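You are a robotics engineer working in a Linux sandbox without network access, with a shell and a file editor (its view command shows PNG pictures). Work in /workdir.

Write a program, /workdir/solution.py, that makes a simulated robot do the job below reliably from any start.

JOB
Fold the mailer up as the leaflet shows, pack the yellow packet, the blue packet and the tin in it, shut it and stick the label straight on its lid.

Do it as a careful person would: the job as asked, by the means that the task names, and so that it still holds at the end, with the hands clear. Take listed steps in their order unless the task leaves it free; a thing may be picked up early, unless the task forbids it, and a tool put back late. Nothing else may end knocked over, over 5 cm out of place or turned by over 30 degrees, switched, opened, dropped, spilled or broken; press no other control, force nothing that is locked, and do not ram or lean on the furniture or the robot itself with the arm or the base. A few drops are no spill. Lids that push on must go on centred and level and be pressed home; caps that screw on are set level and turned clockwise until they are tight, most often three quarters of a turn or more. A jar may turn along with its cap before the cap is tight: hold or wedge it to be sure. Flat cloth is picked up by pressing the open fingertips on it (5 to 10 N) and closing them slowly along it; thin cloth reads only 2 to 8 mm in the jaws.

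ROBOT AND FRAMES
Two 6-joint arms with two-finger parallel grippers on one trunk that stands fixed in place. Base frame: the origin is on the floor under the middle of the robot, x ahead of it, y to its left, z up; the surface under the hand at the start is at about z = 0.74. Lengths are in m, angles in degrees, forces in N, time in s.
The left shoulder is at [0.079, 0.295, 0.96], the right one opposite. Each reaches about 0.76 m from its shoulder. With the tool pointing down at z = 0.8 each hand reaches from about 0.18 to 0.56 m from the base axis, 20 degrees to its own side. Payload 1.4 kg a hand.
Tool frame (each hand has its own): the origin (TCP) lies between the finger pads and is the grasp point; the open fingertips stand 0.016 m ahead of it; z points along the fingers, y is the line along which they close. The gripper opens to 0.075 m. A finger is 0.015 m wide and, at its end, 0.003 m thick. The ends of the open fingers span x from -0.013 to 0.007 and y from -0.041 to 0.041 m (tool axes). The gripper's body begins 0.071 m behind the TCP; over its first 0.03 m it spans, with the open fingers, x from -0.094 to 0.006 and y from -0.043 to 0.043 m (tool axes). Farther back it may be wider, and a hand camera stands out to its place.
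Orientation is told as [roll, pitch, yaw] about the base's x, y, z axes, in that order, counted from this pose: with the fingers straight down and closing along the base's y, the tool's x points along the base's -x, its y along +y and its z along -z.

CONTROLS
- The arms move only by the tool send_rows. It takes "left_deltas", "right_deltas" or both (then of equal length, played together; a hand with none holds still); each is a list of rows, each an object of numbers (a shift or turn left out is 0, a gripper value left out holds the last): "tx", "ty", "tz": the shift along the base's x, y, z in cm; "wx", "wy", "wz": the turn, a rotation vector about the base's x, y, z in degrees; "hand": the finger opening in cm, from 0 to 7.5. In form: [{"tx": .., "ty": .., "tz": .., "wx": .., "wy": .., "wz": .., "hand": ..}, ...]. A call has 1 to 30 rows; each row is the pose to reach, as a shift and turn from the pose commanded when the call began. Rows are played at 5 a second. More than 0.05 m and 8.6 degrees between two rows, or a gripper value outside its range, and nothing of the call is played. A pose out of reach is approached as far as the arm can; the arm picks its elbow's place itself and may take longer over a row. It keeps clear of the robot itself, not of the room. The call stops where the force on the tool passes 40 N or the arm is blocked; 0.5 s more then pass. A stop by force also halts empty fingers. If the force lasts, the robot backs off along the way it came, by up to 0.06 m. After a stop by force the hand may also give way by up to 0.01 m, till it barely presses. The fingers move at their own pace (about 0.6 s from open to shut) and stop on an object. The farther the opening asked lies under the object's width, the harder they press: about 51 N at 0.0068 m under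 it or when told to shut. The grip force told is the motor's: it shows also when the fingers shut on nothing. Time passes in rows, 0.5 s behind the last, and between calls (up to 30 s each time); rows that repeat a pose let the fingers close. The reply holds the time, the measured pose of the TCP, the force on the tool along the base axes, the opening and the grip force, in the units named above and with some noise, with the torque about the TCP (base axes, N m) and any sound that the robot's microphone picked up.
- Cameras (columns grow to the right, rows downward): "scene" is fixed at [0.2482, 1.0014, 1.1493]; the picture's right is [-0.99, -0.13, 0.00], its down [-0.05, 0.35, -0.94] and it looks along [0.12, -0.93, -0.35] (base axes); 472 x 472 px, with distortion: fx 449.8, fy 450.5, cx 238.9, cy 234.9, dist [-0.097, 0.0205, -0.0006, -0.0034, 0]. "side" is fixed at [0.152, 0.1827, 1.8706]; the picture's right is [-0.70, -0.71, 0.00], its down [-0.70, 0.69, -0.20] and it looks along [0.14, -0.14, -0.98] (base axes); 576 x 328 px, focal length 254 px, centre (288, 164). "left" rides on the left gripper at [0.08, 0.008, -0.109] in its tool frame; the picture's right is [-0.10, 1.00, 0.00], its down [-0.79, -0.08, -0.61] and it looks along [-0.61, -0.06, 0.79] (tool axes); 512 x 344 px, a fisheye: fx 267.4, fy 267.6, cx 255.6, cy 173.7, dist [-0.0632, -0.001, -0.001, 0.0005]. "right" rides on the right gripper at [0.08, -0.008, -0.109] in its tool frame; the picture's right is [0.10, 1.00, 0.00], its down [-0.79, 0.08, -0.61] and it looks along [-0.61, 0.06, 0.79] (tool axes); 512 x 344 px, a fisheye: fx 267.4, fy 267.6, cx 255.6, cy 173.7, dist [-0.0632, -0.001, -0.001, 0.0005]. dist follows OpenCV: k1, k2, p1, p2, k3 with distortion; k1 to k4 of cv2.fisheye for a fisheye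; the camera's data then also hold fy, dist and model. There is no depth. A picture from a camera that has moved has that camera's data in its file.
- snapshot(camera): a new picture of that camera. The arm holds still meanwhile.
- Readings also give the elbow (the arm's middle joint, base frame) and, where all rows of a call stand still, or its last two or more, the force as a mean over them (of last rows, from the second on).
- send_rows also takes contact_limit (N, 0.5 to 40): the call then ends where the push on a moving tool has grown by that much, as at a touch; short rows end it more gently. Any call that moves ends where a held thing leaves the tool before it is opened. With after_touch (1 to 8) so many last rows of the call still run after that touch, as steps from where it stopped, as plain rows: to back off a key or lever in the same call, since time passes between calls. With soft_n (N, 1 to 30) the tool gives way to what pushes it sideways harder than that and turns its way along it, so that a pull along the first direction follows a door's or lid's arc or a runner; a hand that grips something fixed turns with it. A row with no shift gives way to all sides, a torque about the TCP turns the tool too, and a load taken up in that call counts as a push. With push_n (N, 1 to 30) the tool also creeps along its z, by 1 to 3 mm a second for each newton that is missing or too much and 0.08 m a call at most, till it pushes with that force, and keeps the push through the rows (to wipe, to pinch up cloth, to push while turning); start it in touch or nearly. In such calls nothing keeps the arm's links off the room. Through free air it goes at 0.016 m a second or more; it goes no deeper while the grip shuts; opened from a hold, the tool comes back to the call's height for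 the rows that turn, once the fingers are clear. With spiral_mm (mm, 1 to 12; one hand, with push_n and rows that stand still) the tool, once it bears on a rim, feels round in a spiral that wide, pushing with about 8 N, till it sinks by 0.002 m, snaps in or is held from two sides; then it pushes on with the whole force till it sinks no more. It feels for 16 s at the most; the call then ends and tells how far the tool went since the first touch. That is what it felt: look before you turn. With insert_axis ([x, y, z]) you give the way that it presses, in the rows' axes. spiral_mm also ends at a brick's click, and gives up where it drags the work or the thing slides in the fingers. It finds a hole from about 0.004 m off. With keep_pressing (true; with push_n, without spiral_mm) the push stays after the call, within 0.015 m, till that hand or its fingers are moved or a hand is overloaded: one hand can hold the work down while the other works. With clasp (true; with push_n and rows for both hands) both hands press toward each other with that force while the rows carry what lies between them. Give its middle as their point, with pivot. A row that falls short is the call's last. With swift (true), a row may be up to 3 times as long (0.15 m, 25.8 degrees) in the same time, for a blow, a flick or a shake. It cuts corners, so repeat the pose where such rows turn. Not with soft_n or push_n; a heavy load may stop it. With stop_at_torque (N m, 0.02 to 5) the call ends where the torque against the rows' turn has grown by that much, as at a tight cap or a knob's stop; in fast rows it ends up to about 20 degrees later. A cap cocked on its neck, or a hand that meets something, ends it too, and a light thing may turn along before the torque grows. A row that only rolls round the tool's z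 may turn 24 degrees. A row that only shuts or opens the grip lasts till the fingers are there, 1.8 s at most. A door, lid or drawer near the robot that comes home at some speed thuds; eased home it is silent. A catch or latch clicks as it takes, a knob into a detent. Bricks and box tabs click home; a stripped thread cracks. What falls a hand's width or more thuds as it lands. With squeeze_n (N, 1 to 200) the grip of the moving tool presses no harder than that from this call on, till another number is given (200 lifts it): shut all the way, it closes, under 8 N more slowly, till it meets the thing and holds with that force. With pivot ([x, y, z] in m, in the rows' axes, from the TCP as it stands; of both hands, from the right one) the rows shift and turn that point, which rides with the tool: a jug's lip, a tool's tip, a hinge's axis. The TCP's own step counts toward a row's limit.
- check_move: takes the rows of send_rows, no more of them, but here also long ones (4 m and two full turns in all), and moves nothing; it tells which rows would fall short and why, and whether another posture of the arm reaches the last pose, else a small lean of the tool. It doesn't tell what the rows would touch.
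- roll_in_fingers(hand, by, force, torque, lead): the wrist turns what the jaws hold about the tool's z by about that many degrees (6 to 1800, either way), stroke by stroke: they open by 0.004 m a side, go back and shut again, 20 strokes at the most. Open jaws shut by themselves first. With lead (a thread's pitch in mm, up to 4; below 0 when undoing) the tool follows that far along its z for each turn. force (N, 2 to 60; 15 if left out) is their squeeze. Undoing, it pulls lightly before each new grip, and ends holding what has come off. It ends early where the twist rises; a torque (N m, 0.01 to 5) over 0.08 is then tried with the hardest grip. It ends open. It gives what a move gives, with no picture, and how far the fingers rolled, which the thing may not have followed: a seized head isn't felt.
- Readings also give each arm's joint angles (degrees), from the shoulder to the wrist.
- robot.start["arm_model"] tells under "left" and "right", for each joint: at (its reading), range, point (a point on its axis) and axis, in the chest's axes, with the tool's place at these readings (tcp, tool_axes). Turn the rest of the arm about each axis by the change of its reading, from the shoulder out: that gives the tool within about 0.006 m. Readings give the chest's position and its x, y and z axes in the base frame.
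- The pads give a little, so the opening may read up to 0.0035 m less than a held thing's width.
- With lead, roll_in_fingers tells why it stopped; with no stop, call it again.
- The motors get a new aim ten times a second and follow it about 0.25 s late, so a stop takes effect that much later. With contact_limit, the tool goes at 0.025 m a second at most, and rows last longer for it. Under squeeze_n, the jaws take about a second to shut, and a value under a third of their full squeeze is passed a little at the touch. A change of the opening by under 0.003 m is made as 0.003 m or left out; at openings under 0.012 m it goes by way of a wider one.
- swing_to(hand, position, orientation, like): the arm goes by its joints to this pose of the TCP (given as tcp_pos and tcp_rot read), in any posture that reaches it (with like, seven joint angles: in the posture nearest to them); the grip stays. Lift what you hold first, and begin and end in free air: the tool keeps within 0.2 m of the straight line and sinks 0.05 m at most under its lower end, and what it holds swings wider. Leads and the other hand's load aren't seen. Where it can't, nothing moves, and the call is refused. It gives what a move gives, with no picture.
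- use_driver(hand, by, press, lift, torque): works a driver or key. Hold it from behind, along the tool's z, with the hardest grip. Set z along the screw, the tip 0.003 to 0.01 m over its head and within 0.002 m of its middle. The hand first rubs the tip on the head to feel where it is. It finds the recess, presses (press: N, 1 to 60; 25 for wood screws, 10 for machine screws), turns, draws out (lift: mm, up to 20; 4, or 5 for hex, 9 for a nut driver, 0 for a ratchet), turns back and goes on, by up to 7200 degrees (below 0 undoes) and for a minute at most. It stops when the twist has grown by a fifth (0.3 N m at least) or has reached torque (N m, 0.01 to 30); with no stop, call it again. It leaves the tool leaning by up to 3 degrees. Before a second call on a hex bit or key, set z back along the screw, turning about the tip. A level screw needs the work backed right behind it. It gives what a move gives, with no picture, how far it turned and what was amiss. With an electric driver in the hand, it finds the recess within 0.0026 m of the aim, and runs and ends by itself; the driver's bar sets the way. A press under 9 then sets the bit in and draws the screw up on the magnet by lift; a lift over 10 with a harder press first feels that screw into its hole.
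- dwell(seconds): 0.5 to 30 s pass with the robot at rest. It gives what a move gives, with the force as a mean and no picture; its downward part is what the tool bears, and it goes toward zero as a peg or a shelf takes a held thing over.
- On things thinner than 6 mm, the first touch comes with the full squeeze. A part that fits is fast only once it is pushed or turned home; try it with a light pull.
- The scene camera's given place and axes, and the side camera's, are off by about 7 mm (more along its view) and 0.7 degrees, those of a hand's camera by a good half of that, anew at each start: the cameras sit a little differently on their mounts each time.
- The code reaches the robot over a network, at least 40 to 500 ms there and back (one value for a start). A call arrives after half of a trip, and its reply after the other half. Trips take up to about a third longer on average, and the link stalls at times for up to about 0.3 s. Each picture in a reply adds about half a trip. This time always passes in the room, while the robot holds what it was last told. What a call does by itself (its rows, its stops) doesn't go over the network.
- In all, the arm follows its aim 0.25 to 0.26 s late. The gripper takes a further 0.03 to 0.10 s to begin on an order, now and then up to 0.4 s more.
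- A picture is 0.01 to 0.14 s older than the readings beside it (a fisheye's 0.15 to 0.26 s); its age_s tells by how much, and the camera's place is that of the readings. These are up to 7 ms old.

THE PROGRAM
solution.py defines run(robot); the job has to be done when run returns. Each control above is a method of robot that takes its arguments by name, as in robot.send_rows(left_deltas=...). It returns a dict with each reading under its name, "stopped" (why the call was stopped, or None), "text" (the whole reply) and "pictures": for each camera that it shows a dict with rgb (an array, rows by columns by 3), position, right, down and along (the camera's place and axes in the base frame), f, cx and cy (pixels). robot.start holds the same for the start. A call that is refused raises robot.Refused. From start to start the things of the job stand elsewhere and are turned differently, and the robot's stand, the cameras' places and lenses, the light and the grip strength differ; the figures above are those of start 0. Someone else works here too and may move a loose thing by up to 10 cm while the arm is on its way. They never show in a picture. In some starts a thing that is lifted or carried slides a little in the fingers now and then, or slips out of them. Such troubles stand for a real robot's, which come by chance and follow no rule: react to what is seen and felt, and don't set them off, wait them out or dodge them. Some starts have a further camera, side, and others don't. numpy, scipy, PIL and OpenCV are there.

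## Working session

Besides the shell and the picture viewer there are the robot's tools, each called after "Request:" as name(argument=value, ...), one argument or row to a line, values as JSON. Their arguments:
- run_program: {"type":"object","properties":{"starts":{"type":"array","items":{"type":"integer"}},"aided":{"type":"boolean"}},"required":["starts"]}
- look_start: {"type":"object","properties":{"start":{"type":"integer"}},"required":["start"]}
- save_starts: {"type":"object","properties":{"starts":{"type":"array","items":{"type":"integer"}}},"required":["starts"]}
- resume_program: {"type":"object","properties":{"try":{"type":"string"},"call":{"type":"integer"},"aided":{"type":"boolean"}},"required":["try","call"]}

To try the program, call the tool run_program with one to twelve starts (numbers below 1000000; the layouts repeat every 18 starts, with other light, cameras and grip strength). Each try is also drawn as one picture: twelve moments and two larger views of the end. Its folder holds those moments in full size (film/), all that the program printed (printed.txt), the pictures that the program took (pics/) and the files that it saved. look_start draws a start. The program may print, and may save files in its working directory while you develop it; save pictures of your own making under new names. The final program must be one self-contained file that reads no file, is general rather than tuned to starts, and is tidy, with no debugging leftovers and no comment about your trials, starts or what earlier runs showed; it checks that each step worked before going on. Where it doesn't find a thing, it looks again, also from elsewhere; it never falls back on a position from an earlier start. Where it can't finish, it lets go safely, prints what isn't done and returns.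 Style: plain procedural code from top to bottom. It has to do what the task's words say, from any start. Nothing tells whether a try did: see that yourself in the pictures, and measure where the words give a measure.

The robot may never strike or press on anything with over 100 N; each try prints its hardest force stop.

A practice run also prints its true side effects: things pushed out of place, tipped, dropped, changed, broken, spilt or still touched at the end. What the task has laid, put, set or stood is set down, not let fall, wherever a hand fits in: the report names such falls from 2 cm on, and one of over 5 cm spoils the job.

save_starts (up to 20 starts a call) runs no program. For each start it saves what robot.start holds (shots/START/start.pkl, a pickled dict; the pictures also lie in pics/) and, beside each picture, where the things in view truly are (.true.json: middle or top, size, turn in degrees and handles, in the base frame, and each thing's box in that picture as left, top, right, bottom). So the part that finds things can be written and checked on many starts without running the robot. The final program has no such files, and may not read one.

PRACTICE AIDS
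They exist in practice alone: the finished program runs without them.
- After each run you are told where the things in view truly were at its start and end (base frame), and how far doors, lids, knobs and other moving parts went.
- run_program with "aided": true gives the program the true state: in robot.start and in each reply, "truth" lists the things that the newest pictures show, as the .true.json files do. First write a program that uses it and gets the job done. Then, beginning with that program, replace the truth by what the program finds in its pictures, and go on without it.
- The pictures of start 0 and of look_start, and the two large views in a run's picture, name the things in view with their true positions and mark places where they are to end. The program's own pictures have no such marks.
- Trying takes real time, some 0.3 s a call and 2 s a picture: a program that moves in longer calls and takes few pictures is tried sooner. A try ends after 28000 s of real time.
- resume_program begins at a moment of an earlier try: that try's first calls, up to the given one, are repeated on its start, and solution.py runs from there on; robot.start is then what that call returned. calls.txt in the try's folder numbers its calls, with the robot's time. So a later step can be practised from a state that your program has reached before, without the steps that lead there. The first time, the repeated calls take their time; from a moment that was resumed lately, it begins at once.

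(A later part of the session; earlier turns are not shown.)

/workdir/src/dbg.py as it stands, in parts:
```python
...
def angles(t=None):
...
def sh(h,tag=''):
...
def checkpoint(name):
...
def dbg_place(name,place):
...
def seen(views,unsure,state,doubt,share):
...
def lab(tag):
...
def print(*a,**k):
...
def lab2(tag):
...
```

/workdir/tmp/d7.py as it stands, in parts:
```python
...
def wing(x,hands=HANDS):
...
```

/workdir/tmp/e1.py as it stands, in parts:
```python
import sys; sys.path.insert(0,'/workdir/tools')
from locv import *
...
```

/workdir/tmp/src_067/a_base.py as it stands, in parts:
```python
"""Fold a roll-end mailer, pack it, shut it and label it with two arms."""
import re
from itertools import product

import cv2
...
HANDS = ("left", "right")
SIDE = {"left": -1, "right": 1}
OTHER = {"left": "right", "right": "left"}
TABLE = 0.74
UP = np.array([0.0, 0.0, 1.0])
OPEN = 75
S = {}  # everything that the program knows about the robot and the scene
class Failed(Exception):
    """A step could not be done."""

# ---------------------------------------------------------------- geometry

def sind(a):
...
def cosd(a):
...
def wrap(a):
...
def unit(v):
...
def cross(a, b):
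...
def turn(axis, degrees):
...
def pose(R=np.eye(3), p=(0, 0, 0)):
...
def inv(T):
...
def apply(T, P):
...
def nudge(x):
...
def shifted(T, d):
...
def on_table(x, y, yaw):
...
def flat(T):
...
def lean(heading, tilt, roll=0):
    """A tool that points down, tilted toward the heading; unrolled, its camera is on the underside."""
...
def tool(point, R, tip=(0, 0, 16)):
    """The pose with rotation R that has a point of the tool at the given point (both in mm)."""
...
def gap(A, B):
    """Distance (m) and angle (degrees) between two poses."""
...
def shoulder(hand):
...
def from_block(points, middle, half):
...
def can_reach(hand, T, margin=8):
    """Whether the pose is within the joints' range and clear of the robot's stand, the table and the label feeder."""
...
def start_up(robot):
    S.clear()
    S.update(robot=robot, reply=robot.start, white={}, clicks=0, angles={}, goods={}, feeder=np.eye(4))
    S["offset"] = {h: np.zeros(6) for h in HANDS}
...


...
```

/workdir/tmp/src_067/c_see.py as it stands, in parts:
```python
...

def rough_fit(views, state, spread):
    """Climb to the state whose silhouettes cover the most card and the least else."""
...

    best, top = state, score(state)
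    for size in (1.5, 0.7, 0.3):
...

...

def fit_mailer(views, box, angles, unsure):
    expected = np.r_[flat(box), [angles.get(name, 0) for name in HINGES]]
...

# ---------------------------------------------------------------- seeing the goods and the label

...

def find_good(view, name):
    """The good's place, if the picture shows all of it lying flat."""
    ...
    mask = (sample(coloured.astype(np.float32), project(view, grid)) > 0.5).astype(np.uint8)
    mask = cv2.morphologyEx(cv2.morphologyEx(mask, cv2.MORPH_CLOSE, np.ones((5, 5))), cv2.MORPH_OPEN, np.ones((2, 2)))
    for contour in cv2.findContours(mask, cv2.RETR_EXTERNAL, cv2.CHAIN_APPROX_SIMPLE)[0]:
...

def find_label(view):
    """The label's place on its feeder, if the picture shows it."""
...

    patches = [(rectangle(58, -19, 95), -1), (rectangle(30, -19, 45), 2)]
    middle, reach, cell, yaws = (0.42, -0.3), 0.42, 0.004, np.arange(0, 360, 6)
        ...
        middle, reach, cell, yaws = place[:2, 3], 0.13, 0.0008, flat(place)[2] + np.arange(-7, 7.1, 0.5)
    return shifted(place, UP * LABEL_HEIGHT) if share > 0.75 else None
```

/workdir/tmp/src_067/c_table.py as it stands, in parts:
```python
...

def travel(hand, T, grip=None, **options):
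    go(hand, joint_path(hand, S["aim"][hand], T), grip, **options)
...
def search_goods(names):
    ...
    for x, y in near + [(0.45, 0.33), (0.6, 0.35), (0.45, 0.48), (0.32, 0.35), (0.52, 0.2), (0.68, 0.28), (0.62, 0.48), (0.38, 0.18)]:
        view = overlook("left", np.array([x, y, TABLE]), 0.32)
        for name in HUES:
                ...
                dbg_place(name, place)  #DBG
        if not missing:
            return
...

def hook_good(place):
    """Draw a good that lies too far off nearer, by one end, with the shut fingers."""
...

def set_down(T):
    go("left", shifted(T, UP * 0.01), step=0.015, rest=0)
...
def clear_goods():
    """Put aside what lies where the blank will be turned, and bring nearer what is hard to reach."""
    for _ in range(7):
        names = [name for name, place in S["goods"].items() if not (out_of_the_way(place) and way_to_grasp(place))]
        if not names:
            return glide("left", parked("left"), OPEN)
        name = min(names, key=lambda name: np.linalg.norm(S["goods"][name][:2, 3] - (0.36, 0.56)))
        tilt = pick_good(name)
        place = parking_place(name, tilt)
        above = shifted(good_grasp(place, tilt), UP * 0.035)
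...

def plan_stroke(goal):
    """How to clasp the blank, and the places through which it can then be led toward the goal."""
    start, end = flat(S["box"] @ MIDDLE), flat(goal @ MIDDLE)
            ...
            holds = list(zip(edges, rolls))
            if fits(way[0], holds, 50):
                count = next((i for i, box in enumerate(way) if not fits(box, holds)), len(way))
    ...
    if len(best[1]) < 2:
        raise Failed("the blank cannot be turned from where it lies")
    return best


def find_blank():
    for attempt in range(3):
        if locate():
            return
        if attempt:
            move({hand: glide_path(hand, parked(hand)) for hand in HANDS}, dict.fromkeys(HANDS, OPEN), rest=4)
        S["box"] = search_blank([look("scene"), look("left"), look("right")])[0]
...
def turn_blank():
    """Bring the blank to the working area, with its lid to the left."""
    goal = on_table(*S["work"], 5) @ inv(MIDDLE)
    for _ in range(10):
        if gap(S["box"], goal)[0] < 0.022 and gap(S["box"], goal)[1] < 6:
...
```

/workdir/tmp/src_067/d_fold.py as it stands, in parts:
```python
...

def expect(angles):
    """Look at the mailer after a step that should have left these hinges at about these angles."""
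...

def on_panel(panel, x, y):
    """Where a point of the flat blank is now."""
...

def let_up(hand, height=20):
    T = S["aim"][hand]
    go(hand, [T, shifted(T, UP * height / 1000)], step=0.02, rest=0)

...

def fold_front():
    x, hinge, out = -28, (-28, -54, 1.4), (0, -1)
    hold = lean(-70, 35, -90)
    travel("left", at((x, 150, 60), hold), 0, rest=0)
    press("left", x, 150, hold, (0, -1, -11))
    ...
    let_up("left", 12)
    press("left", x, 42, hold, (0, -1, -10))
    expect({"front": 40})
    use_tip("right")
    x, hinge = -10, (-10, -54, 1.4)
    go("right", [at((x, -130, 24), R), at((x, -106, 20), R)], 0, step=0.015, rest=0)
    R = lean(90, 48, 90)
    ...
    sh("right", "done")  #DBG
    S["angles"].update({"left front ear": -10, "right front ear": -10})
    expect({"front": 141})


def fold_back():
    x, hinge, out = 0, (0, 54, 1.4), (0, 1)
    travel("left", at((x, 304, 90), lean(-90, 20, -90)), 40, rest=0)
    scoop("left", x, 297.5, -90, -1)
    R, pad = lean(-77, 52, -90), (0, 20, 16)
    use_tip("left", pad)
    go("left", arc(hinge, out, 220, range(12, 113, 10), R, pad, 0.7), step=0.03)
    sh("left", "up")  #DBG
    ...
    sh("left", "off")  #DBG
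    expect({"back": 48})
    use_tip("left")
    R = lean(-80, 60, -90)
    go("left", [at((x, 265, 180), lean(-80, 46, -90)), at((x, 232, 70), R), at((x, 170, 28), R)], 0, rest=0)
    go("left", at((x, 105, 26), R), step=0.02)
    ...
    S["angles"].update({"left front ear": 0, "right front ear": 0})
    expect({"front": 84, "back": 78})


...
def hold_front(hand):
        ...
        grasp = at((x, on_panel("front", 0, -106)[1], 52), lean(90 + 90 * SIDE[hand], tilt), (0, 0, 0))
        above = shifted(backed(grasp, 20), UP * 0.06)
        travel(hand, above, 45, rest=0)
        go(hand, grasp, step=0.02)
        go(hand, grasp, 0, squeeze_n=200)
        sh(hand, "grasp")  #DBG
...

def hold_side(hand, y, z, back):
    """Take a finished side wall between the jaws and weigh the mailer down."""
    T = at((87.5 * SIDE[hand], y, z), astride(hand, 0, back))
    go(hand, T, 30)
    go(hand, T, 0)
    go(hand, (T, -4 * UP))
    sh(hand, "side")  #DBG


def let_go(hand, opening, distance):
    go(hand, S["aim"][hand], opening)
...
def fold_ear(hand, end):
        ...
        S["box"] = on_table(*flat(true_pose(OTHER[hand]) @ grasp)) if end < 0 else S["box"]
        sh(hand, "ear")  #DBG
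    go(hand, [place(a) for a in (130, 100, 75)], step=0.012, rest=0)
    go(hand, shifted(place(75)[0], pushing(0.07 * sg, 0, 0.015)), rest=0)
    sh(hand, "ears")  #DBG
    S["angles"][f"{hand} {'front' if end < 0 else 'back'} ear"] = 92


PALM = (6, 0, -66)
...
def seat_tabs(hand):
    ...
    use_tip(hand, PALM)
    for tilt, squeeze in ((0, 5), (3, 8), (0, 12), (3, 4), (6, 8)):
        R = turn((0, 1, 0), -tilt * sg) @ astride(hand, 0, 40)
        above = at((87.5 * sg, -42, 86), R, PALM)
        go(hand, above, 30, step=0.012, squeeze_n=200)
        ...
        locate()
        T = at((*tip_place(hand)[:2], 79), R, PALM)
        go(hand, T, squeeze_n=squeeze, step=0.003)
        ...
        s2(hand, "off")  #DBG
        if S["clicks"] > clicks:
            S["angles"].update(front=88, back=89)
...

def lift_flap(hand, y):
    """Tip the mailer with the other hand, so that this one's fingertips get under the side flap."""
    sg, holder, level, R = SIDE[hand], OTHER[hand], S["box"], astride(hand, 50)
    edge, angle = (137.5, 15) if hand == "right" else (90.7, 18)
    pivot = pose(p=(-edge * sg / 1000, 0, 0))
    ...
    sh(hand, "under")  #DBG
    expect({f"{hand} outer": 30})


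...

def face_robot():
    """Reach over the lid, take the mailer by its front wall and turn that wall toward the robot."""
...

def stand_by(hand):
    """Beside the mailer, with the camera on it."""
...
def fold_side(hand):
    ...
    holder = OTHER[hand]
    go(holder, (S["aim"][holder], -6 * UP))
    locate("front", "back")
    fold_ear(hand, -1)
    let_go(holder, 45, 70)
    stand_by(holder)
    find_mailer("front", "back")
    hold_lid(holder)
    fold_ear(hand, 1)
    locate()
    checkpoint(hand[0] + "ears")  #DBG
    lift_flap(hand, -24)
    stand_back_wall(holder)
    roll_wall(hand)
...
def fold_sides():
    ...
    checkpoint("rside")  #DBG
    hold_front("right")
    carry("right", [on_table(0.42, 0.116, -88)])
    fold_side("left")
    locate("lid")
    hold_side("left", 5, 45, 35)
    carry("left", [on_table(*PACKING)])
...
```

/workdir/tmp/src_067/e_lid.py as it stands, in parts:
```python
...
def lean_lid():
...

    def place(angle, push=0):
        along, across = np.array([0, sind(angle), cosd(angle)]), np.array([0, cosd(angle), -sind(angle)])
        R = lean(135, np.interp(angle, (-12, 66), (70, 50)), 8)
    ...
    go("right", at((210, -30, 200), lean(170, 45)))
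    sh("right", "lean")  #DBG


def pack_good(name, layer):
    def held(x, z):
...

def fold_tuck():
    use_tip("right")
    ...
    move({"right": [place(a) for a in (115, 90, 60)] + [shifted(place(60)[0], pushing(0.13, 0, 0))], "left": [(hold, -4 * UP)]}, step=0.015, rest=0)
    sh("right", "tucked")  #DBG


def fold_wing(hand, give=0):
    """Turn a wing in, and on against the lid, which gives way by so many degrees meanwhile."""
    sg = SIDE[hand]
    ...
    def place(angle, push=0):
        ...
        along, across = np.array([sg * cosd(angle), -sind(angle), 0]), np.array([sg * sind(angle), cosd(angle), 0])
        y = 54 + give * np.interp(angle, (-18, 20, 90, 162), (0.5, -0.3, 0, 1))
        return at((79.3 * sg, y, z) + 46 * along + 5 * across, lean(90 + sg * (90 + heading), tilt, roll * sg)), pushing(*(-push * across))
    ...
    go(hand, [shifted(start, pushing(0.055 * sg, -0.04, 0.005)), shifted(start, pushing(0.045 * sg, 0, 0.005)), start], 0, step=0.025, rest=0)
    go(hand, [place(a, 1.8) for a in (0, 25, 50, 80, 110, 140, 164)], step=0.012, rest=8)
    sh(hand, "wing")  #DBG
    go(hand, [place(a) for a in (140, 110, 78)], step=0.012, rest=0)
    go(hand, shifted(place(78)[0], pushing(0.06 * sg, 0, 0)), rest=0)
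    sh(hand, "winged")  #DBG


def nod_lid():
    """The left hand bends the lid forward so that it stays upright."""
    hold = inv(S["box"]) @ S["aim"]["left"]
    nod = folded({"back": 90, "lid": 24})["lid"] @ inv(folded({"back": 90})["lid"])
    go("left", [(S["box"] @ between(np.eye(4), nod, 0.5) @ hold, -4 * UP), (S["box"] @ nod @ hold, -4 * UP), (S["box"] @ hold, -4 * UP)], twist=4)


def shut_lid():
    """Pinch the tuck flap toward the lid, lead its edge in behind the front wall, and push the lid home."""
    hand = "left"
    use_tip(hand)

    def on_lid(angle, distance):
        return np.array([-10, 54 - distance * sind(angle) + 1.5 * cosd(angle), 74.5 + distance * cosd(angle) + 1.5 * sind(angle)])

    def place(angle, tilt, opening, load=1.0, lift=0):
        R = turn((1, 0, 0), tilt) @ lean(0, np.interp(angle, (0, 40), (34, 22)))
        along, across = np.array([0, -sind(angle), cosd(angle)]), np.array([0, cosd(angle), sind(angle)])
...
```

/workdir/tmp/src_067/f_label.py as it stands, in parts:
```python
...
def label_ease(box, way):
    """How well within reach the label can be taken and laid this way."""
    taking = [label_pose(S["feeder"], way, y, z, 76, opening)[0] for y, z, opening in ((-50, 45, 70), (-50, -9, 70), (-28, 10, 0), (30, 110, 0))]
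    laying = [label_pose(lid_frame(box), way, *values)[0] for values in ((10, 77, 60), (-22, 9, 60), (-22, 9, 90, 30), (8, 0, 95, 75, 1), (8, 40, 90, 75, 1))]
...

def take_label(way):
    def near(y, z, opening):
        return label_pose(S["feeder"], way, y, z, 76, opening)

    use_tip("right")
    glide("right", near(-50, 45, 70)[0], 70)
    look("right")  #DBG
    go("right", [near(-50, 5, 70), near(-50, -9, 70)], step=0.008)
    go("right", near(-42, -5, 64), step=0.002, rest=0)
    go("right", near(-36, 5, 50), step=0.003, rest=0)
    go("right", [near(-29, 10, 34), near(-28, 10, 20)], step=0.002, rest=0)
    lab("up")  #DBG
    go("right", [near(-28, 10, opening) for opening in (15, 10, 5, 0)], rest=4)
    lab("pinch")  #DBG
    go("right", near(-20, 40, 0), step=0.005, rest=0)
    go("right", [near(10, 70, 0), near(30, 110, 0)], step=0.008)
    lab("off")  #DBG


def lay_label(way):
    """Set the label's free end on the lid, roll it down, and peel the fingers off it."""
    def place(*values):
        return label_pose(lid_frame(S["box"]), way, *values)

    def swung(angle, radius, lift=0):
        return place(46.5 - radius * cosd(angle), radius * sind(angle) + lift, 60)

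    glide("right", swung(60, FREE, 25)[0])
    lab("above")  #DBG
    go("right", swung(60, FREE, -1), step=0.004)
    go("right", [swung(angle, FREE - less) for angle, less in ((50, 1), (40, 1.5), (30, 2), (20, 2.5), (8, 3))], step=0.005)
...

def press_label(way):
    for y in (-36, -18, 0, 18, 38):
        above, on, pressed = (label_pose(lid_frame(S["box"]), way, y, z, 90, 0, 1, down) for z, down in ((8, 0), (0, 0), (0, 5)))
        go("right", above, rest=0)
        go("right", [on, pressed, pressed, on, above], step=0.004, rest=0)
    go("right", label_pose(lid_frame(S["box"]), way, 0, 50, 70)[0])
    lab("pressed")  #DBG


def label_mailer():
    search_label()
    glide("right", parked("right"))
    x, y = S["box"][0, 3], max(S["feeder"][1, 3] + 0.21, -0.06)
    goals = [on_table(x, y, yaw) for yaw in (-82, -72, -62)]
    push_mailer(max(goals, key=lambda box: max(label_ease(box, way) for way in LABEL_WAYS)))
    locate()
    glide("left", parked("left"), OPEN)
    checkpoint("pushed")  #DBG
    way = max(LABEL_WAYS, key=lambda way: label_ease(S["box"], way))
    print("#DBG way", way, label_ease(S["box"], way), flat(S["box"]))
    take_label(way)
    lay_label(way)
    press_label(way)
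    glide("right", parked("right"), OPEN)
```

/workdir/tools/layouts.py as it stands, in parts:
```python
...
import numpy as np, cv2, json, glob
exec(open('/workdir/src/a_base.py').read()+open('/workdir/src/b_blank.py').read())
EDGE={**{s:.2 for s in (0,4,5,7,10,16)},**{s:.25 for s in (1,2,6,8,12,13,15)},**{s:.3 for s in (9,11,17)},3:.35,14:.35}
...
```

```bash
cd /workdir; cat tools/ed.py; cat > tmp/ed1.py <<'E'
import sys; sys.path.insert(0,'/workdir/tools')
from ed import sub
sub('src/a_base.py',[
('''# ---------------------------------------------------------------- geometry
''','''def repeat(step, trouble, *arguments):
    """Do a step until it tells that it has worked, three times at most."""
    for _ in range(3):
        if step(*arguments):
            return
        print("#DBG again", trouble, arguments)
    raise Failed(trouble)


# ---------------------------------------------------------------- geometry
'''),
('angles={}, goods={}, feeder=np.eye(4))','angles=dict.fromkeys(HINGES, 0), goods={}, packed=[], feeder=np.eye(4))'),
])
sub('src/c_see.py',[
(('def rough_fit','    best, top = state'),'''def coverage(views, state):
    """The area (m2) of card that the state's silhouettes cover, less that of anything else."""
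    frames, area = panel_frames(state), 0
    for view in views:
        pixel = max(np.linalg.norm(view["pose"][:3, 3] - frames[0, :3, 3]), 0.15) / view["f"]
        area += view["evidence"][silhouette(view, frames, view["pose"])[0] > 0].sum() * pixel ** 2
    return area


def rough_fit(views, state, spread):
    """Climb to the state with the best coverage."""
    def score(x):
        return coverage(views, x) - 2e-5 * (((x - state) / spread) ** 2).sum()

'''),
(('def fit_mailer','# ---------------------------------------------------------------- seeing the goods'),'''def state_of(place, angles):
    return np.r_[place, [angles[name] for name in HINGES]]


def fit_mailer(views, place, angles, unsure):
    expected = state_of(place, angles)
    spread = state_of((0.02, 0.02, 8), {name: 15 if name in unsure else 3 for name in HINGES})
    fit = fine_fit(views, expected, expected, spread)
    if fit[2] < 0.85:
        fit = max(fit, fine_fit(views, rough_fit(views, expected, spread), expected, spread), key=lambda f: f[2])
    return fit


def mailer_views():
    return [weigh(look(name)) for name in ("left", "right", "scene")]


def is_sound(fit):
    return fit[2] > 0.55 and fit[1][:2].max() < 0.003


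def keep_fit(fit, unsure):
    if is_sound(fit):
        S["box"] = on_table(*fit[0][:3])
        S["angles"].update({name: fit[0][3 + HINGES.index(name)] for name in unsure})
    return is_sound(fit)


def locate(*unsure):
    """Take the mailer's place, and the angles of the hinges named, from new pictures."""
    views = mailer_views()
    fit = fit_mailer(views, flat(S["box"]), S["angles"], unsure)
    seen(views, unsure, *fit)  #DBG
    return keep_fit(fit, unsure)


def expect(angles):
    """Locate the mailer after a step that should have turned hinges to about these angles, but may not have."""
    views, before = mailer_views(), dict(S["angles"])
    S["angles"].update(angles)
    fit = fit_mailer(views, flat(S["box"]), S["angles"], angles)
    if not is_sound(fit) or coverage(views, state_of(fit[0][:3], before)) > coverage(views, state_of(fit[0][:3], S["angles"])) + 0.001:
        unchanged = fit_mailer(views, flat(S["box"]), before, angles)
        print("#DBG unchanged?", fit[2], unchanged[2])
        fit = unchanged if is_sound(unchanged) else fit
    seen(views, tuple(angles), *fit)  #DBG
    keep_fit(fit, angles)


def find_mailer(*unsure):
    """Locate the mailer while no hand holds it; if it is not where it was, search around, then also from higher up."""
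    for _ in range(3):
        views = mailer_views()
        fit = fit_mailer(views, flat(S["box"]), S["angles"], unsure)
        if not is_sound(fit) or fit[2] < 0.62:
            shifts = np.arange(-0.12, 0.13, 0.04)
            places = [flat(S["box"]) + change for change in product(shifts, shifts, (-30, -15, 0, 15, 30))]
            place = max(places, key=lambda place: coverage(views, state_of(place, S["angles"])))
            fit = max(fit, fit_mailer(views, place, S["angles"], unsure), key=lambda f: f[2])
            print("#DBG wide search")
        seen(views, unsure, *fit)  #DBG
        if keep_fit(fit, unsure):
            return
        for hand in HANDS:
            higher = shifted(S["aim"][hand], UP * 0.05)
            if can_reach(hand, higher):
                go(hand, higher, rest=4)
    raise Failed("the mailer is not to be seen")


'''),
(('def find_good','    mask = cv2.morph'),'''def colour_mask(view, name, points):
    """Which of the points show the good's colour."""
    red, green, blue = view["tint"].transpose(2, 0, 1)
    coloured = (abs(wrap(np.degrees(np.arctan2(green - blue, red - green)) - HUES[name])) < 13) & (np.hypot(green - blue, red - green) > 0.24)
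    return (sample(coloured.astype(np.float32), project(view, points)) > 0.5).astype(np.uint8)


def find_good(view, name):
    """The good's place, if the picture shows all of it lying flat."""
    cell = 0.0015
    grid = plane((0.5, 0.3), 0.45, cell, GOOD[2] / 2000)
    mask = colour_mask(view, name, grid)
'''),
(('def find_label','    patches = '),'''def note_goods(view):
    """Update the places of the unpacked goods that the picture shows. Gives their names."""
    places = {name: find_good(view, name) for name in HUES if name not in S["packed"]}
    places = {name: place for name, place in places.items() if place is not None}
    for name, place in places.items(): dbg_place(name, place)  #DBG
    S["goods"].update(places)
    return set(places)


def rectangle(x, near, far):
    return np.array([(-x, near), (x, near), (x, far), (-x, far)]) / 1000


def find_label(view):
    """The label's place on its feeder, if the picture shows it."""
'''),
('''    return shifted(place, UP * LABEL_HEIGHT) if share > 0.75 else None
''','''    return shifted(place, UP * LABEL_HEIGHT) if share > 0.75 else None


def fit_label(view, place):
    """The label's exact place from its three edges on the dark feeder; None if they are not there."""
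    points, tangents = along_edges(rectangle(30, -45, 45), 0.003)
    points, tangents = (np.c_[v, np.zeros(len(v))][points[:, 1] > -0.017] for v in (points, tangents))
    for reach in (30, 15, 6, 3):
        camera = inv(place) @ view["pose"]
        pixels, normals = image_normals(view, points, tangents, np.cross(tangents, UP), camera)
        steps = np.arange(-reach - 2, reach + 2.1, 0.25)
        light = sample(view["light"], pixels[:, None] + normals[:, None] * steps[:, None])
        drop = light[:, :-16] - light[:, 16:]
        good = drop.max(1) > 0.5 * np.percentile(light, 90)
        target = pixels + normals * steps[8:-8][drop.argmax(1), None]

        def misfit(x):
            errors = ((project(view, points, inv(nudge(x)) @ camera) - target) * normals).sum(1)
            return np.r_[errors[good], x[[0, 1, 5]] * 300]

        fit = least_squares(misfit, np.zeros(6), loss="cauchy", f_scale=reach / 3, x_scale=0.01)
        place = place @ nudge(fit.x)
    print("#DBG fit_label", (abs(fit.fun[:-3]) < 1.2).sum() / len(points), apply(inv(S["feeder"]), place[:3, 3]) * 1000)
    if (abs(fit.fun[:-3]) < 1.2).sum() < 0.85 * len(points):
        return None
    return pose(turn(UP, flat(place)[2]), place[:3, 3])


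def find_stuck_label(view):
    """The label's x, y and yaw on the shut lid, if the picture shows it there."""
    grid = plane(S["box"][:2, 3], 0.12, 0.001, LABEL_HEIGHT)
    plain = np.clip((0.17 - sample(view["pink"], project(view, grid), 1)) * 12, -1, 1)
    place, share = match(plain, grid, [(rectangle(44, -45, 45), -1), (rectangle(30, -45, 45), 1)], flat(S["box"])[2] + np.arange(-20, 20.1, 1))
    print("#DBG stuck", share, flat(inv(S["box"]) @ place))
    return flat(inv(S["box"]) @ place) if share > 0.6 else None
'''),
])
sub('src/c_table.py',[
('''def travel(''','''def is_resisted(hand):
    """Whether something bears the hand's push; in free air the soft arm runs ahead of its aim."""
    ahead = apply(true_pose(hand), S["tip"][hand]) - apply(S["aim"][hand], S["tip"][hand])
    print("#DBG ahead %.1f" % (ahead @ unit(S["push"][hand]) * 1000))
    return ahead @ unit(S["push"][hand]) < 0.004


def travel('''),
(('        view = overlook("left"','        if not missing'),'''        missing -= note_goods(overlook("left", np.array([x, y, TABLE]), 0.32))
'''),
(('def hook_good','def set_down'),'''def room_beside(name):
    """How far (mm) the other goods lie from where this one is grasped."""
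    rims = [apply(inv(S["goods"][name]) @ place, GOOD_RIM) for other, place in S["goods"].items() if other != name]
    return min([32] + [from_block(rim, 0, (0.03, 0.023, 1)).min() * 1000 for rim in rims])


def hook_good(place, lengthwise):
    """With the shut fingers, draw a good nearer by one end, or else lengthwise out from beside another."""
    ends = apply(place, [(0.035, 0, 0), (-0.035, 0, 0)])
    if lengthwise:
        end = max(ends, key=lambda point: np.linalg.norm(point[:2] - (0.46, 0.36)))
        out = unit(end - place[:3, 3])
    else:
        end = min(ends, key=lambda point: radial("left", point)[0])
        out = unit((end - shoulder("left")) * (1, 1, 0))
    behind = end + out * (min(0.023 / max(abs(out @ place[:3, 1]), 0.01), 0.023 if lengthwise else 0.035) + 0.012)
    hooks = [tool((behind + UP * 0.011) * 1000, lean(radial("left", behind)[1], tilt, -90)) for tilt in ((20, 35, 50) if lengthwise else (50, 35))]
    hook = next((T for T in hooks if can_reach("left", T, 3) and can_reach("left", shifted(T, -out * 0.085), 3)), None)
    if hook is None:
        raise Failed("a thing to be packed lies out of reach")
    glide("left", shifted(hook, UP * 0.03 - out * 0.03), 0)
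    go("left", shifted(hook, UP * 0.012), step=0.015, rest=0)
    go("left", [hook] if lengthwise else [hook, (hook, -2.5 * UP)], step=0.003)
    drawn = shifted(hook, -out * 0.085)
    go("left", [(drawn, S["push"]["left"]), drawn, shifted(drawn, UP * 0.04)], step=0.008)


def holds_good():
    return abs(width("left") - 45) < 5


def pick_good(names):
    """Take up the first of these goods that is easy to get at. Gives its name and the tool's tilt."""
    use_tip("left")
    misses = 0
    for _ in range(14):
        ways = {name: way_to_grasp(S["goods"][name], (18, 22, 26, 10, 30, 2, -8)) for name in names}
        name = min(names, key=lambda name: (ways[name] is None, -min(room_beside(name), 20)))
        if ways[name] is None or room_beside(name) < 10:
            print("#DBG hook", name, room_beside(name))
            hook_good(S["goods"][name], ways[name] is not None)
            search_goods(names)
            continue
        tilt, place = ways[name]
        glide("left", backed(good_grasp(place, tilt), 100), OPEN)
        if name not in note_goods(look("left")):
            search_goods([name])
            continue
        seen_at = min(S["goods"][name], S["goods"][name] @ pose(turn(UP, 180)), key=lambda T: gap(T, place)[1])
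        if gap(seen_at, place)[0] > 0.012 or gap(seen_at, place)[1] > 8 or room_beside(name) < 10:
            continue
        opening = 43 + room_beside(name)
        grasp = good_grasp(seen_at @ pose(p=(0, (0, 0, 1, -1)[misses % 4] * (opening - 43) / 4000, 0)), tilt)
        go("left", shifted(grasp, UP * 0.03), opening, rest=0)
        go("left", grasp, step=0.004)
        if true_pose("left")[2, 3] < grasp[2, 3] + 0.009:
            go("left", grasp, 0, squeeze_n=25)
        sh("left", "picked")  #DBG
        if holds_good():
            go("left", shifted(grasp, UP * 0.035), step=0.012)
        if holds_good():
            return name, tilt
        misses += 1
        go("left", [(S["aim"]["left"], np.zeros(3), opening), shifted(grasp, UP * 0.035), backed(grasp, 100)])
        search_goods([name])
    raise Failed(f"the {name} could not be picked up")


'''),
('''        name = min(names, key=lambda name: np.linalg.norm(S["goods"][name][:2, 3] - (0.36, 0.56)))
        tilt = pick_good(name)
''','''        name, tilt = pick_good(sorted(names, key=lambda name: np.linalg.norm(S["goods"][name][:2, 3] - (0.36, 0.56))))
'''),
('for _ in range(7):\n        names','for _ in range(9):\n        names'),
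('''def plan_stroke(goal):
    """How to clasp the blank, and the places through which it can then be led toward the goal."""''','''def plan_stroke(goal, slipped):
    """How to clasp the blank, not by holds that have slipped, and the places through which it can then be led toward the goal."""'''),
('            if fits(way[0], holds, 50):','            if holds not in slipped and fits(way[0], holds, 50):'),
('''        raise Failed("the blank cannot be turned from where it lies")
''','''        if slipped:
            return plan_stroke(goal, slipped[1:])
        raise Failed("the blank cannot be turned from where it lies")
'''),
('''    goal = on_table(*S["work"], 5) @ inv(MIDDLE)
    for _ in range(10):''','''    goal, slipped = on_table(*S["work"], 5) @ inv(MIDDLE), []
    for _ in range(14):'''),
('plan_stroke(goal)\n','plan_stroke(goal, slipped)\n'),
('''        find_blank()
    raise Failed("the blank could not be turned")''','''        find_blank()
        rims = [apply(box, RIM) for box in (way[0], S["box"], way[-1])]
        if np.linalg.norm(rims[2] - rims[1]) > 0.5 * np.linalg.norm(rims[2] - rims[0]):
            print("#DBG slipped")
            slipped.append(list(holds.values()))
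    raise Failed("the blank could not be turned")'''),
])
sub('src/d_fold.py',[
(('def expect','def on_panel'),''),
(('def fold_front','    travel("left", at((x, 150'),'''BASE_HOLD = lean(-70, 35, -90)


def raise_front():
    """Lift the front wall while the left hand holds the blank down; it springs back about half way."""
    x, hinge, out, hold = -28, (-28, -54, 1.4), (0, -1), BASE_HOLD
'''),
('''    press("left", x, 42, hold, (0, -1, -10))
    expect({"front": 40})
    use_tip("right")
    x, hinge = -10, (-10, -54, 1.4)
''','''    expect({"front": 38})
    return S["angles"]["front"] > 22


def pin_front():
    """Fold the front wall far over, and keep it there with the right hand."""
    x, hinge, out, R = -10, (-10, -54, 1.4), (0, -1), lean(90, 55, 90)
    press("left", -28, 42, BASE_HOLD, (0, -1, -10))
    use_tip("right")
'''),
(('''    S["angles"].update({"left front ear": -10''','''    x, hinge, out = 0, (0, 54'''),'''    S["angles"].update({"left front ear": -10, "right front ear": -10})
    expect({"front": 141})
    if S["angles"]["front"] > 120:
        return True
    go("right", [at((x, -10, 100), R), at((x, -140, 100), R)], step=0.02)
    return False


def raise_back():
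    """Lift the back wall by the far end of the lid."""
'''),
('''    expect({"back": 48})
    use_tip("left")
    R = lean(-80, 60, -90)
''','''    expect({"back": 45})
    return S["angles"]["back"] > 28


def overfold_back():
    """Fold the back wall far over while the right hand makes way, then let both walls spring up."""
    x, hinge, out, R = 0, (0, 54, 1.4), (0, 1), lean(-80, 60, -90)
    use_tip("left")
'''),
('''    expect({"front": 84, "back": 78})
''','''    expect({"front": 85, "back": 80})
    if min(S["angles"]["front"], S["angles"]["back"]) < 60:
        raise Failed("the front and back walls do not stay up")


def fold_long_walls():
    repeat(raise_front, "the front wall could not be raised")
    repeat(pin_front, "the front wall could not be folded over")
    checkpoint("front")  #DBG
    repeat(raise_back, "the back wall could not be raised")
    overfold_back()
'''),
('''        above = shifted(backed(grasp, 20), UP * 0.06)
        travel(hand, above, 45, rest=0)
        go(hand, grasp, step=0.02)
''','''        above = shifted(backed(grasp, 20), UP * 0.06)
        travel(hand, above, 45, rest=0)
        go(hand, grasp, step=0.02)
'''),
('''    go(hand, (T, -4 * UP))
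    sh(hand, "side")  #DBG
''','''    go(hand, (T, -4 * UP))
    sh(hand, "side")  #DBG
    if not 6.5 < width(hand) < 11:
        raise Failed(f"the {hand} wall is not as it should be")
'''),
('''        sh(hand, "ear")  #DBG
''','''        sh(hand, "ear")  #DBG
    folded_in = is_resisted(hand)
'''),
('''    S["angles"][f"{hand} {'front' if end < 0 else 'back'} ear"] = 92
''','''    S["angles"][f"{hand} {'front' if end < 0 else 'back'} ear"] = 92
    return folded_in
'''),
('at((87.5 * sg, -42, 86), R, PALM)','at((87.5 * sg, -40, 86), R, PALM)'),
('at((*tip_place(hand)[:2], 79), R, PALM)','at((tip_place(hand)[0], -39, 79), R, PALM)'),
('if S["clicks"] > clicks:','if S["clicks"] > clicks + (squeeze == 5):'),
('''def lift_flap(hand, y):
    """Tip the mailer with the other hand, so that this one's fingertips get under the side flap."""
    sg, holder, level, R = SIDE[hand], OTHER[hand], S["box"], astride(hand, 50)
''','''def keep_lid(holder):
    """Take the lid again if it has got away."""
    if not holds_card(holder):
        let_go(holder, OPEN, 70)
        stand_by(holder)
        find_mailer("back", "lid")
        hold_lid(holder)


def lift_flap(hand):
    """Tip the mailer with the other hand, so that this one's fingertips get under the side flap."""
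    keep_lid(OTHER[hand])
    sg, holder, level, R, y = SIDE[hand], OTHER[hand], S["box"], astride(hand, 50), -24
'''),
('''    expect({f"{hand} outer": 30})
''','''    expect({f"{hand} outer": 27})
    return S["angles"][f"{hand} outer"] > 9
'''),
(('def face_robot','def stand_by'),'''def bring(hand, places):
    """Lead the mailer by its front wall through these places, turning it clockwise; the hand keeps its hold."""
    hold_front(hand)
    carry(hand, [on_table(*place) for place in places[:-1] if place[2] < flat(S["box"])[2]] + [on_table(*places[-1])])
    sh(hand, "carried")  #DBG
    if holds_card(hand):
        go(hand, (S["aim"][hand], -6 * UP))
        return True
    let_go(hand, 45, 70)
    find_mailer("front", "back")
    return False


def face_robot():
    """Reach over the lid, take the mailer by its front wall and turn that wall toward the robot."""
    let_up("right", 80)
    travel("right", parked("right"))
    go("left", [at((10, 165, 300), lean(-45, 55, -35)), at((-30, -50, 320), lean(-45, 55, -40)), at((-50, -60, 150), lean(0, 28))])
    find_mailer("front", "back")
    x, y = S["work"]
    repeat(bring, "the mailer could not be turned round", "left", [(max(x, 0.39), y - 0.02, -22), (max(x, 0.405), y, -52), (0.41, 0.16, -82)])
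    stand_by("right")


'''),
(('''    go(holder, (S["aim"][holder], -6 * UP))
    locate("front", "back")''','    let_go(holder, 45, 70)\n    stand_by(holder)\n    find_mailer("front"'),'''    locate("front", "back")
    repeat(fold_ear, f"the {hand} front ear could not be folded", hand, -1)
'''),
('    fold_ear(hand, 1)\n','    repeat(fold_ear, f"the {hand} back ear could not be folded", hand, 1)\n'),
('''    lift_flap(hand, -24)
''','''    repeat(lift_flap, f"the {hand} side flap could not be lifted", hand)
    keep_lid(holder)
'''),
('''    hold_front("right")
    carry("right", [on_table(0.42, 0.116, -88)])
''','''    repeat(bring, "the mailer could not be moved over", "right", [(0.42, 0.116, -88)])
'''),
('''    locate("lid")
    hold_side("left", 5, 45, 35)''','''    locate("lid")
    hold_side("left")'''),
('''def hold_side(hand, y, z, back):''','''def hold_side(hand):'''),
('at((87.5 * SIDE[hand], y, z), astride(hand, 0, back))','at((87.5 * SIDE[hand], 5, 45), astride(hand, 0, 35))'),
])
E
python3 tmp/ed1.py; grep -h "^side " runs/067_start*/log.txt | awk '{printf "%s ",$9}'
```

```text
def sub(p,pairs):
    p='/workdir/'+p; s=open(p).read()
    for a,b in pairs:
        if isinstance(a,tuple):
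            i=s.index(a[0]); j=s.index(a[1],i) if a[1] else len(s); s=s[:i]+b+s[j:]
        else:
            assert s.count(a)>=1,a; s=s.replace(a,b)
    open(p,'w').write(s)
w8.8 w8.8 w8.8 w8.9 w8.7 w8.9 w8.6 w8.6 w8.6 
```

```bash
cd /workdir; cat > tmp/ed2.py <<'E'
import sys; sys.path.insert(0,'/workdir/tools')
from ed import sub
sub('src/d_fold.py',[
('for tilt, squeeze in ((0, 5), (3, 8), (0, 12), (3, 4), (6, 8)):','for tilt, squeeze, needed in ((0, 5, 2), (3, 8, 2), (0, 12, 1), (3, 4, 1), (6, 8, 1)):'),
('if S["clicks"] > clicks + (squeeze == 5):','if S["clicks"] >= clicks + needed:'),
])
sub('src/e_lid.py',[
('''    sh("right", "lean")  #DBG
''','''    expect({"lid": -23})
    return S["angles"]["lid"] < -13
'''),
(('def pack_good','def fold_tuck'),'''def lies_inside(name):
    """Whether the good shows inside the mailer, from above its left wall."""
    glide("left", at((-100, 0, 130), lean(0, 18)), OPEN)
    top = [(x, y, 3 + (len(S["packed"]) + 1) * GOOD[2]) for x in range(-70, 71, 4) for y in range(-46, 47, 4)]
    share = colour_mask(look("left"), name, apply(S["box"], np.array(top) / 1000)).mean()
    print("#DBG inside", name, share)
    return share > 0.08


def pack_good():
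    """Stack one more good in the middle of the mailer."""
    def held(x, z):
        return good_grasp(S["box"] @ pose(p=np.array([x + 4, 4, z]) / 1000), tilt)

    name, tilt = pick_good(sorted(S["goods"], key=lambda name: gap(S["goods"][name], S["box"])[0]))
    floor = 3 + len(S["packed"]) * GOOD[2]
    glide("left", held(-270, 35))
    find_mailer("lid")
    if holds_good():
        go("left", [held(-175, 35), held(-175, 92), held(0, 92)], rest=1)
    packed = holds_good()
    if packed:
        set_down(held(0, floor))
        go("left", held(0, 92), rest=0)
        lies_inside(name)  #DBG
    else:
        packed = lies_inside(name)
    go("left", [held(-130, 92), held(-270, 70)], rest=0)
    sh("left", "packed")  #DBG
    if packed:
        S["packed"].append(name)
        del S["goods"][name]
    else:
        search_goods([name])
    return packed


def hold_wing():
    """The left hand takes the upright lid by its faces, reaching over the flat wing."""
    def grasp(y, back=0):
        R = lean(0, 54, 180)
        return at(np.array([-66, y, np.interp(y, (54, 80), (126, 120))]) - R[:, 2] * back, R)

    use_tip("left")
    start = on_panel("lid", 0, 183)[1] + 2
    travel("left", grasp(start, 90), OPEN, rest=0)
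    go("left", grasp(start), step=0.02)
    sh("left", "round")  #DBG
    closing = zip(np.linspace(start, 54, 7)[1:], (60, 45, 30, 18, 10, 0))
    go("left", [(grasp(y), np.zeros(3), opening) for y, opening in closing], squeeze_n=200)
    sh("left", "gripped")  #DBG
    if holds_card("left"):
        go("left", (grasp(54), -4 * UP))
        return True
    let_go("left", OPEN, 90)
    find_mailer("lid")
    return False


'''),
('''    sh("right", "tucked")  #DBG
''','''    sh("right", "tucked")  #DBG
    expect({"tuck": 74})
    return S["angles"]["tuck"] > 62
'''),
('''    def place(angle, push=0):
        heading, tilt, roll, z = (np.interp(angle, (-18, 80, 162), row) for row in ((3, 2, -42), (54, 62, 75), (5, 41, 80), (136, 126, 136)))''','''    def place(angle, push=0):
        heading, tilt, roll, z = (np.interp(angle, (-18, 80, 162), row) for row in ((3, 2, -42), (54, 62, 75), (5, 41, 80), (136, 126, 136)))'''),
('''(-18, 20, 90, 162), (0.5, -0.3, 0, 1))''','''(-18, 20, 90, 140, 164), (0.3, -0.17, 0, 0.42, 1))'''),
('gives way by so many degrees meanwhile','gives way by so many mm meanwhile'),
('''step=0.012, rest=8)
    sh(hand, "wing")  #DBG
''','''step=0.012, rest=15)
    sh(hand, "wing")  #DBG
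    folded_in = is_resisted(hand)
'''),
('''    sh(hand, "winged")  #DBG
''','''    sh(hand, "winged")  #DBG
    expect({f"{hand} wing": 91, "lid": 0})
    return folded_in and S["angles"][f"{hand} wing"] > 60


def steady_front():
    """The right hand holds the front wall, low enough to stay under the tuck flap."""
    grasp = at((30, -55, 51), lean(180, 50))
    above = shifted(backed(grasp, 20), pushing(0, -0.008, 0.05))
    travel("right", above, 30, rest=0)
    go("right", grasp, step=0.02)
    go("right", grasp, 0)
    sh("right", "front")  #DBG
    if holds_card("right"):
        go("right", (grasp, -4 * UP))
        return True
    go("right", [(grasp, np.zeros(3), 30), above])
    locate()
    return False
'''),
(('def shut_lid','# ZZZ' if 0 else ''),'''def lower_lid():
    """Pinch the tuck flap toward the lid, lead its edge in behind the front wall, and push the lid down."""
    start = S["angles"]["lid"] - 11
    use_tip("left")

    def place(angle, tilt, opening, load=1.0, lift=0):
        R = turn((1, 0, 0), tilt) @ lean(0, np.interp(angle, (0, 40), (34, 22)))
        along, across = np.array([0, -sind(angle), cosd(angle)]), np.array([0, cosd(angle), sind(angle)])
        point = (-10, 54, 74.5 + lift) + 75 * along + 1.5 * across
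        return at(point, R, (0, opening / 2, 16)), pushing(*(-load * (1.5 * across + 2 * along))), opening

    def pressed(angle, tilt, opening, load):
        return place(angle, tilt, opening)[0], -load * UP, opening

    above = place(start, 6, 68, 0, 72)[0]
    go("left", [shifted(above, pushing(-0.12, 0, 0)), above], 68, rest=0)
    go("left", place(start, 3, 68, 0, 45), step=0.02, rest=0)
    go("left", place(start + 3, 0, 66, 0.3), step=0.01)
    sh("left", "over")  #DBG
    for angle, tilt, opening in ((5, 0, 52), (22, 0, 45), (40, 19, 44), (52, 30, 44), (65, 38, 44), (66, 24, 44)):
        if angle > start:
            go("left", place(angle, tilt, opening), step=0.01, twist=4)
            sh("left", "shut %d" % angle)  #DBG
    go("left", pressed(70, 8, 44, 3.2), step=0.01, twist=4)
    sh("left", "shut 70")  #DBG
    go("left", [pressed(70 + i, 8, 44 + 3 * i, 3.5) for i in range(1, 11)])
    sh("left", "shut 80")  #DBG
    go("left", [pressed(91, 6, 74, 3.5), pressed(91, 6, 74, 8)], step=0.005, rest=5)
    sh("left", "pressed")  #DBG
    let_up("left", 60, 0.006)
    go("left", shifted(S["aim"]["left"], pushing(-0.06, 0, 0.04)))
    S["angles"].update(tuck=88, lid=50)
    expect({"lid": 90})
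    if S["angles"]["lid"] > 65:
        return True
    locate("lid", "tuck")
    return False


def press_lid():
    """Press the lid home near its front edge."""
    R, z = lean(0, 22), on_panel("lid", 0, 212)[2] + 4
    go("left", at((0, -30, z + 40), R), 0, rest=0)
    press("left", 0, -30, R, (0, 0, -2), z)
    go("left", [(at((0, -30, 77), R), -load * UP) for load in (4, 12)], step=0.004, rest=5)
    sh("left", "home")  #DBG
    let_up("left", 60, 0.006)
    go("left", at((-70, -45, 170), R), OPEN)
    expect({"lid": 90})
    return S["angles"]["lid"] > 84


def pack():
    repeat(lean_lid, "the lid could not be bent back")
    let_go("left", 40, 70)
    go("left", at((-190, -20, 110), lean(0, 20)))
    checkpoint("lean")  #DBG
    while S["goods"]:
        repeat(pack_good, "a thing to be packed slipped out again and again")


def fold_flaps():
    find_mailer("lid")
    repeat(hold_wing, "the lid could not be grasped")
    nod_lid()
    expect({"lid": 0})
    repeat(fold_tuck, "the tuck flap could not be folded")
    repeat(fold_wing, "the right wing could not be folded", "right")
    repeat(steady_front, "the front wall could not be grasped")
    let_go("left", 40, 105)
    locate("lid")
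    repeat(fold_wing, "the left wing could not be folded", "left", 24)
    go("right", S["aim"]["right"], 30)
    go("right", [shifted(backed(S["aim"]["right"], 30), UP * 0.04), shifted(S["aim"]["right"], pushing(0.13, 0, 0.05))])
    find_mailer("lid")


def shut():
    repeat(lower_lid, "the lid could not be tucked in")
    repeat(press_lid, "the lid does not go home")
'''),
])
sub('src/d_fold.py',[
('''def let_up(hand, height=20):
    T = S["aim"][hand]
    go(hand, [T, shifted(T, UP * height / 1000)], step=0.02, rest=0)''','''def let_up(hand, height, step=0.02):
    T = S["aim"][hand]
    go(hand, [T, shifted(T, UP * height / 1000)], step=step, rest=0)'''),
])
sub('src/f_label.py',[
('((-50, 45, 70), (-50, -9, 70), (-28, 10, 0), (30, 110, 0))','((-51, 45, OPEN), (-51, -13, OPEN), (-28, 10, 0), (30, 110, 0))'),
(('def take_label','def lay_label'),'''def take_label(way):
    """Hook the label's overhanging end up with one finger, pinch it with the other, and peel it off the feeder."""
    def near(y, z, opening=OPEN):
        return label_pose(S["feeder"], way, y, z, 76, opening)

    use_tip("right")
    glide("right", near(-51, 45)[0], OPEN)
    place = fit_label(look("right"), S["feeder"])
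    if place is None:
        search_label()
        return False
    S["feeder"] = place
    S["feeder"] = place @ pose(p=(0, S.get("dy", 0), 0))  #DBG
    lab2("hover")  #DBG
    go("right", [near(-51, 30), near(-51, -13)], step=0.008)
    go("right", [near(-43.5, -13), near(-41.5, -3)], step=0.002)
    look("right"); lab2("touch")  #DBG
    go("right", [near(-38.5, 2), near(-35, 6)], step=0.0015)
    look("right"); lab2("hooked")  #DBG
    go("right", [near(-32, 9, 55), near(-29, 10, 34), near(-28, 10, 20)], step=0.001, rest=0)
    look("right"); lab2("up")  #DBG
    go("right", [near(-28, 10, opening) for opening in (15, 10, 5, 0)], rest=4, squeeze_n=200)
    look("right"); lab2("pinch")  #DBG
    go("right", near(-20, 40, 0), step=0.005, rest=0)
    go("right", [near(10, 70, 0), near(30, 110, 0)], step=0.008)
    look("right"); lab2("off")  #DBG
    return width("right") > 0.1


'''),
(('def press_label',''),'''def press_label(way):
    """Press the label down all along its length."""
    def place(y, z, down=0):
        return label_pose(lid_frame(S["box"]), way, y, z, pitch, 0, 1, down)

    pitch = max((90, 80, 70, 60), key=lambda pitch: min(10, *(spare("right", label_pose(lid_frame(S["box"]), way, y, 0, pitch)[0]) for y in (-40, 40))))
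    go("right", place(0, 30), rest=0)
    for y in (0, 10, 20, 30, 40, -10, -20, -30, -40):
        go("right", place(y, 9), rest=0)
        go("right", [place(y, 0), place(y, 0, 5), place(y, 0, 5), place(y, 0), place(y, 9)], step=0.004, rest=0)
    go("right", label_pose(lid_frame(S["box"]), way, 0, 50, 70)[0])
    lab("pressed")  #DBG


def label_mailer():
    search_label()
    glide("right", parked("right"))
    x, y = S["box"][0, 3], max(S["feeder"][1, 3] + 0.21, -0.06)
    goals = [on_table(x, y, yaw) for yaw in (-82, -72, -62)]
    push_mailer(max(goals, key=lambda box: max(label_ease(box, way) for way in LABEL_WAYS)))
    find_mailer()
    glide("left", parked("left"), OPEN)
    checkpoint("pushed")  #DBG
    way = max(LABEL_WAYS, key=lambda way: label_ease(S["box"], way))
    print("#DBG way", way, label_ease(S["box"], way), flat(S["box"]))
    repeat(take_label, "the label could not be taken off its feeder", way)
    lay_label(way)
    press_label(way)
    place = find_stuck_label(overlook("right", lid_frame(S["box"])[:3, 3], 0.25))
    glide("right", parked("right"), OPEN)
    if place is None or abs(place[2]) > 6:
        raise Failed("the label does not lie straight on the lid")
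    if not locate("lid") or S["angles"]["lid"] < 84:
        raise Failed("the lid is not seen to be shut")
'''),
('''    glide("right", swung(60, FREE, 25)[0])
''','''    glide("right", swung(60, FREE, 45)[0])
    find_mailer()
    go("right", swung(60, FREE, 25), rest=0)
'''),
])
open('/workdir/src/g_run.py','w').write('''

# ---------------------------------------------------------------- the job

def withdraw(hand):
    """Set down a good that is held, let go, and take the hand up and out of the way."""
    S["aim"][hand] = true_pose(hand)
    if hand == "left" and holds_good() and S["grip"][hand] == 0:
        for _ in range(60):
            go(hand, shifted(S["aim"][hand], -0.004 * UP))
            if true_pose(hand)[2, 3] > S["aim"][hand][2, 3] + 0.005:
                break
    go(hand, S["aim"][hand], min(width(hand) + 20, OPEN))
    draw_back(hand, 80)
    glide(hand, shifted(parked(hand), UP * 0.05))


STEPS = (("finding the blank", calibrate), ("finding the goods and the label", set_out), ("making room", clear_goods),
         ("turning the blank", turn_blank), ("the front and back walls", fold_long_walls), ("turning the mailer", face_robot),
         ("the side walls", fold_sides), ("packing", pack), ("the lid's flaps", fold_flaps), ("shutting", shut), ("the label", label_mailer))


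def run(robot):
    start_up(robot)
    for i, (_, step) in enumerate(STEPS):
        try:
            step()
            checkpoint(step.__name__)  #DBG
        except (Failed, robot.Refused) as trouble:
            print(f"Stopped because {trouble}. Not done: {', '.join(name for name, _ in STEPS[i:])}.")
            for hand in HANDS:
                with suppress(Failed, robot.Refused):
                    withdraw(hand)
            return
    print("The mailer is folded, packed, shut and labelled.")
''')
sub('src/a_base.py',[('import re\n','import re\nfrom contextlib import suppress\n')])
E
python3 tmp/ed2.py; grep -n "def repeat" -B3 -A3 src/a_base.py; sed -n '/^def push_mailer/,/^def take/p' src/f_label.py; grep -hE "^(#DBG way|LOC)" runs/067_start*/log.txt | grep -B1 way | cut -c1-110 | grep -v '^--'
```

```text
22-    """A step could not be done."""
23-
24-
25:def repeat(step, trouble, *arguments):
26-    """Do a step until it tells that it has worked, three times at most."""
27-    for _ in range(3):
28-        if step(*arguments):
def push_mailer(goal):
    """Push the shut mailer to the right with the open left fingers."""
    R, start = lean(0, 45), S["box"]
    use_tip("left")
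    glide("left", at((-165, 0, 150), lean(0, 40)), 70)
    go("left", at((-120, 0, 25), R), rest=0)
    go("left", [between(start, goal, s) @ tool((-90, 0, 25), R) for s in np.linspace(0, 1, 6)], step=0.012)
    S["box"] = goal
    go("left", [at((-120, 0, 40), R), at((-165, 0, 150), lean(0, 40))])


def take_label(way):
LOC 40 t1079 share 0.94 doubt 1.3 moved 7,24,-1 err 2.2,-2.3,-0.5 t0 
#DBG way (1, 0) 20.0 [  0.4361  -0.0637 -82.547 ]
LOC 41 t886 share 0.92 doubt 1.3 moved 3,25,-3 err 0.8,1.4,0.1 t0 
#DBG way (1, 0) 20.0 [  0.4253  -0.047  -85.4093]
LOC 40 t866 share 0.93 doubt 1.3 moved 7,24,-1 err 7.1,-3.7,-0.4 t0 
#DBG way (1, 0) 20.0 [  0.4221  -0.0566 -83.0569]
LOC 41 t958 share 0.93 doubt 1.2 moved 7,27,-3 err 1.5,-1.2,0.3 t0 
#DBG way (1, 0) 20.0 [  0.4263  -0.0633 -84.7538]
LOC 45 t941 share 0.96 doubt 1.3 moved 5,26,-4 err 3.1,-2.3,0.2 t0 
#DBG way (1, 0) 20.0 [  0.4284  -0.0617 -85.5299]
LOC 41 t977 share 0.95 doubt 1.2 moved 14,40,-8 err 9.9,-2.5,0.2 t0 
#DBG way (-1, 0) 20.0 [  0.4535  -0.0438 -69.8932]
LOC 43 t880 share 0.94 doubt 1.3 moved 9,40,-8 err 6.3,2.2,0.4 t0 
#DBG way (-1, 5) 16.95254588425266 [  0.4385  -0.0437 -70.7433]
LOC 38 t827 share 0.95 doubt 1.3 moved 9,42,-7 err 7.5,-2.9,-0.5 t0 
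#DBG way (1, -10) 12.59162734806024 [  0.4497  -0.0398 -68.1988]
```

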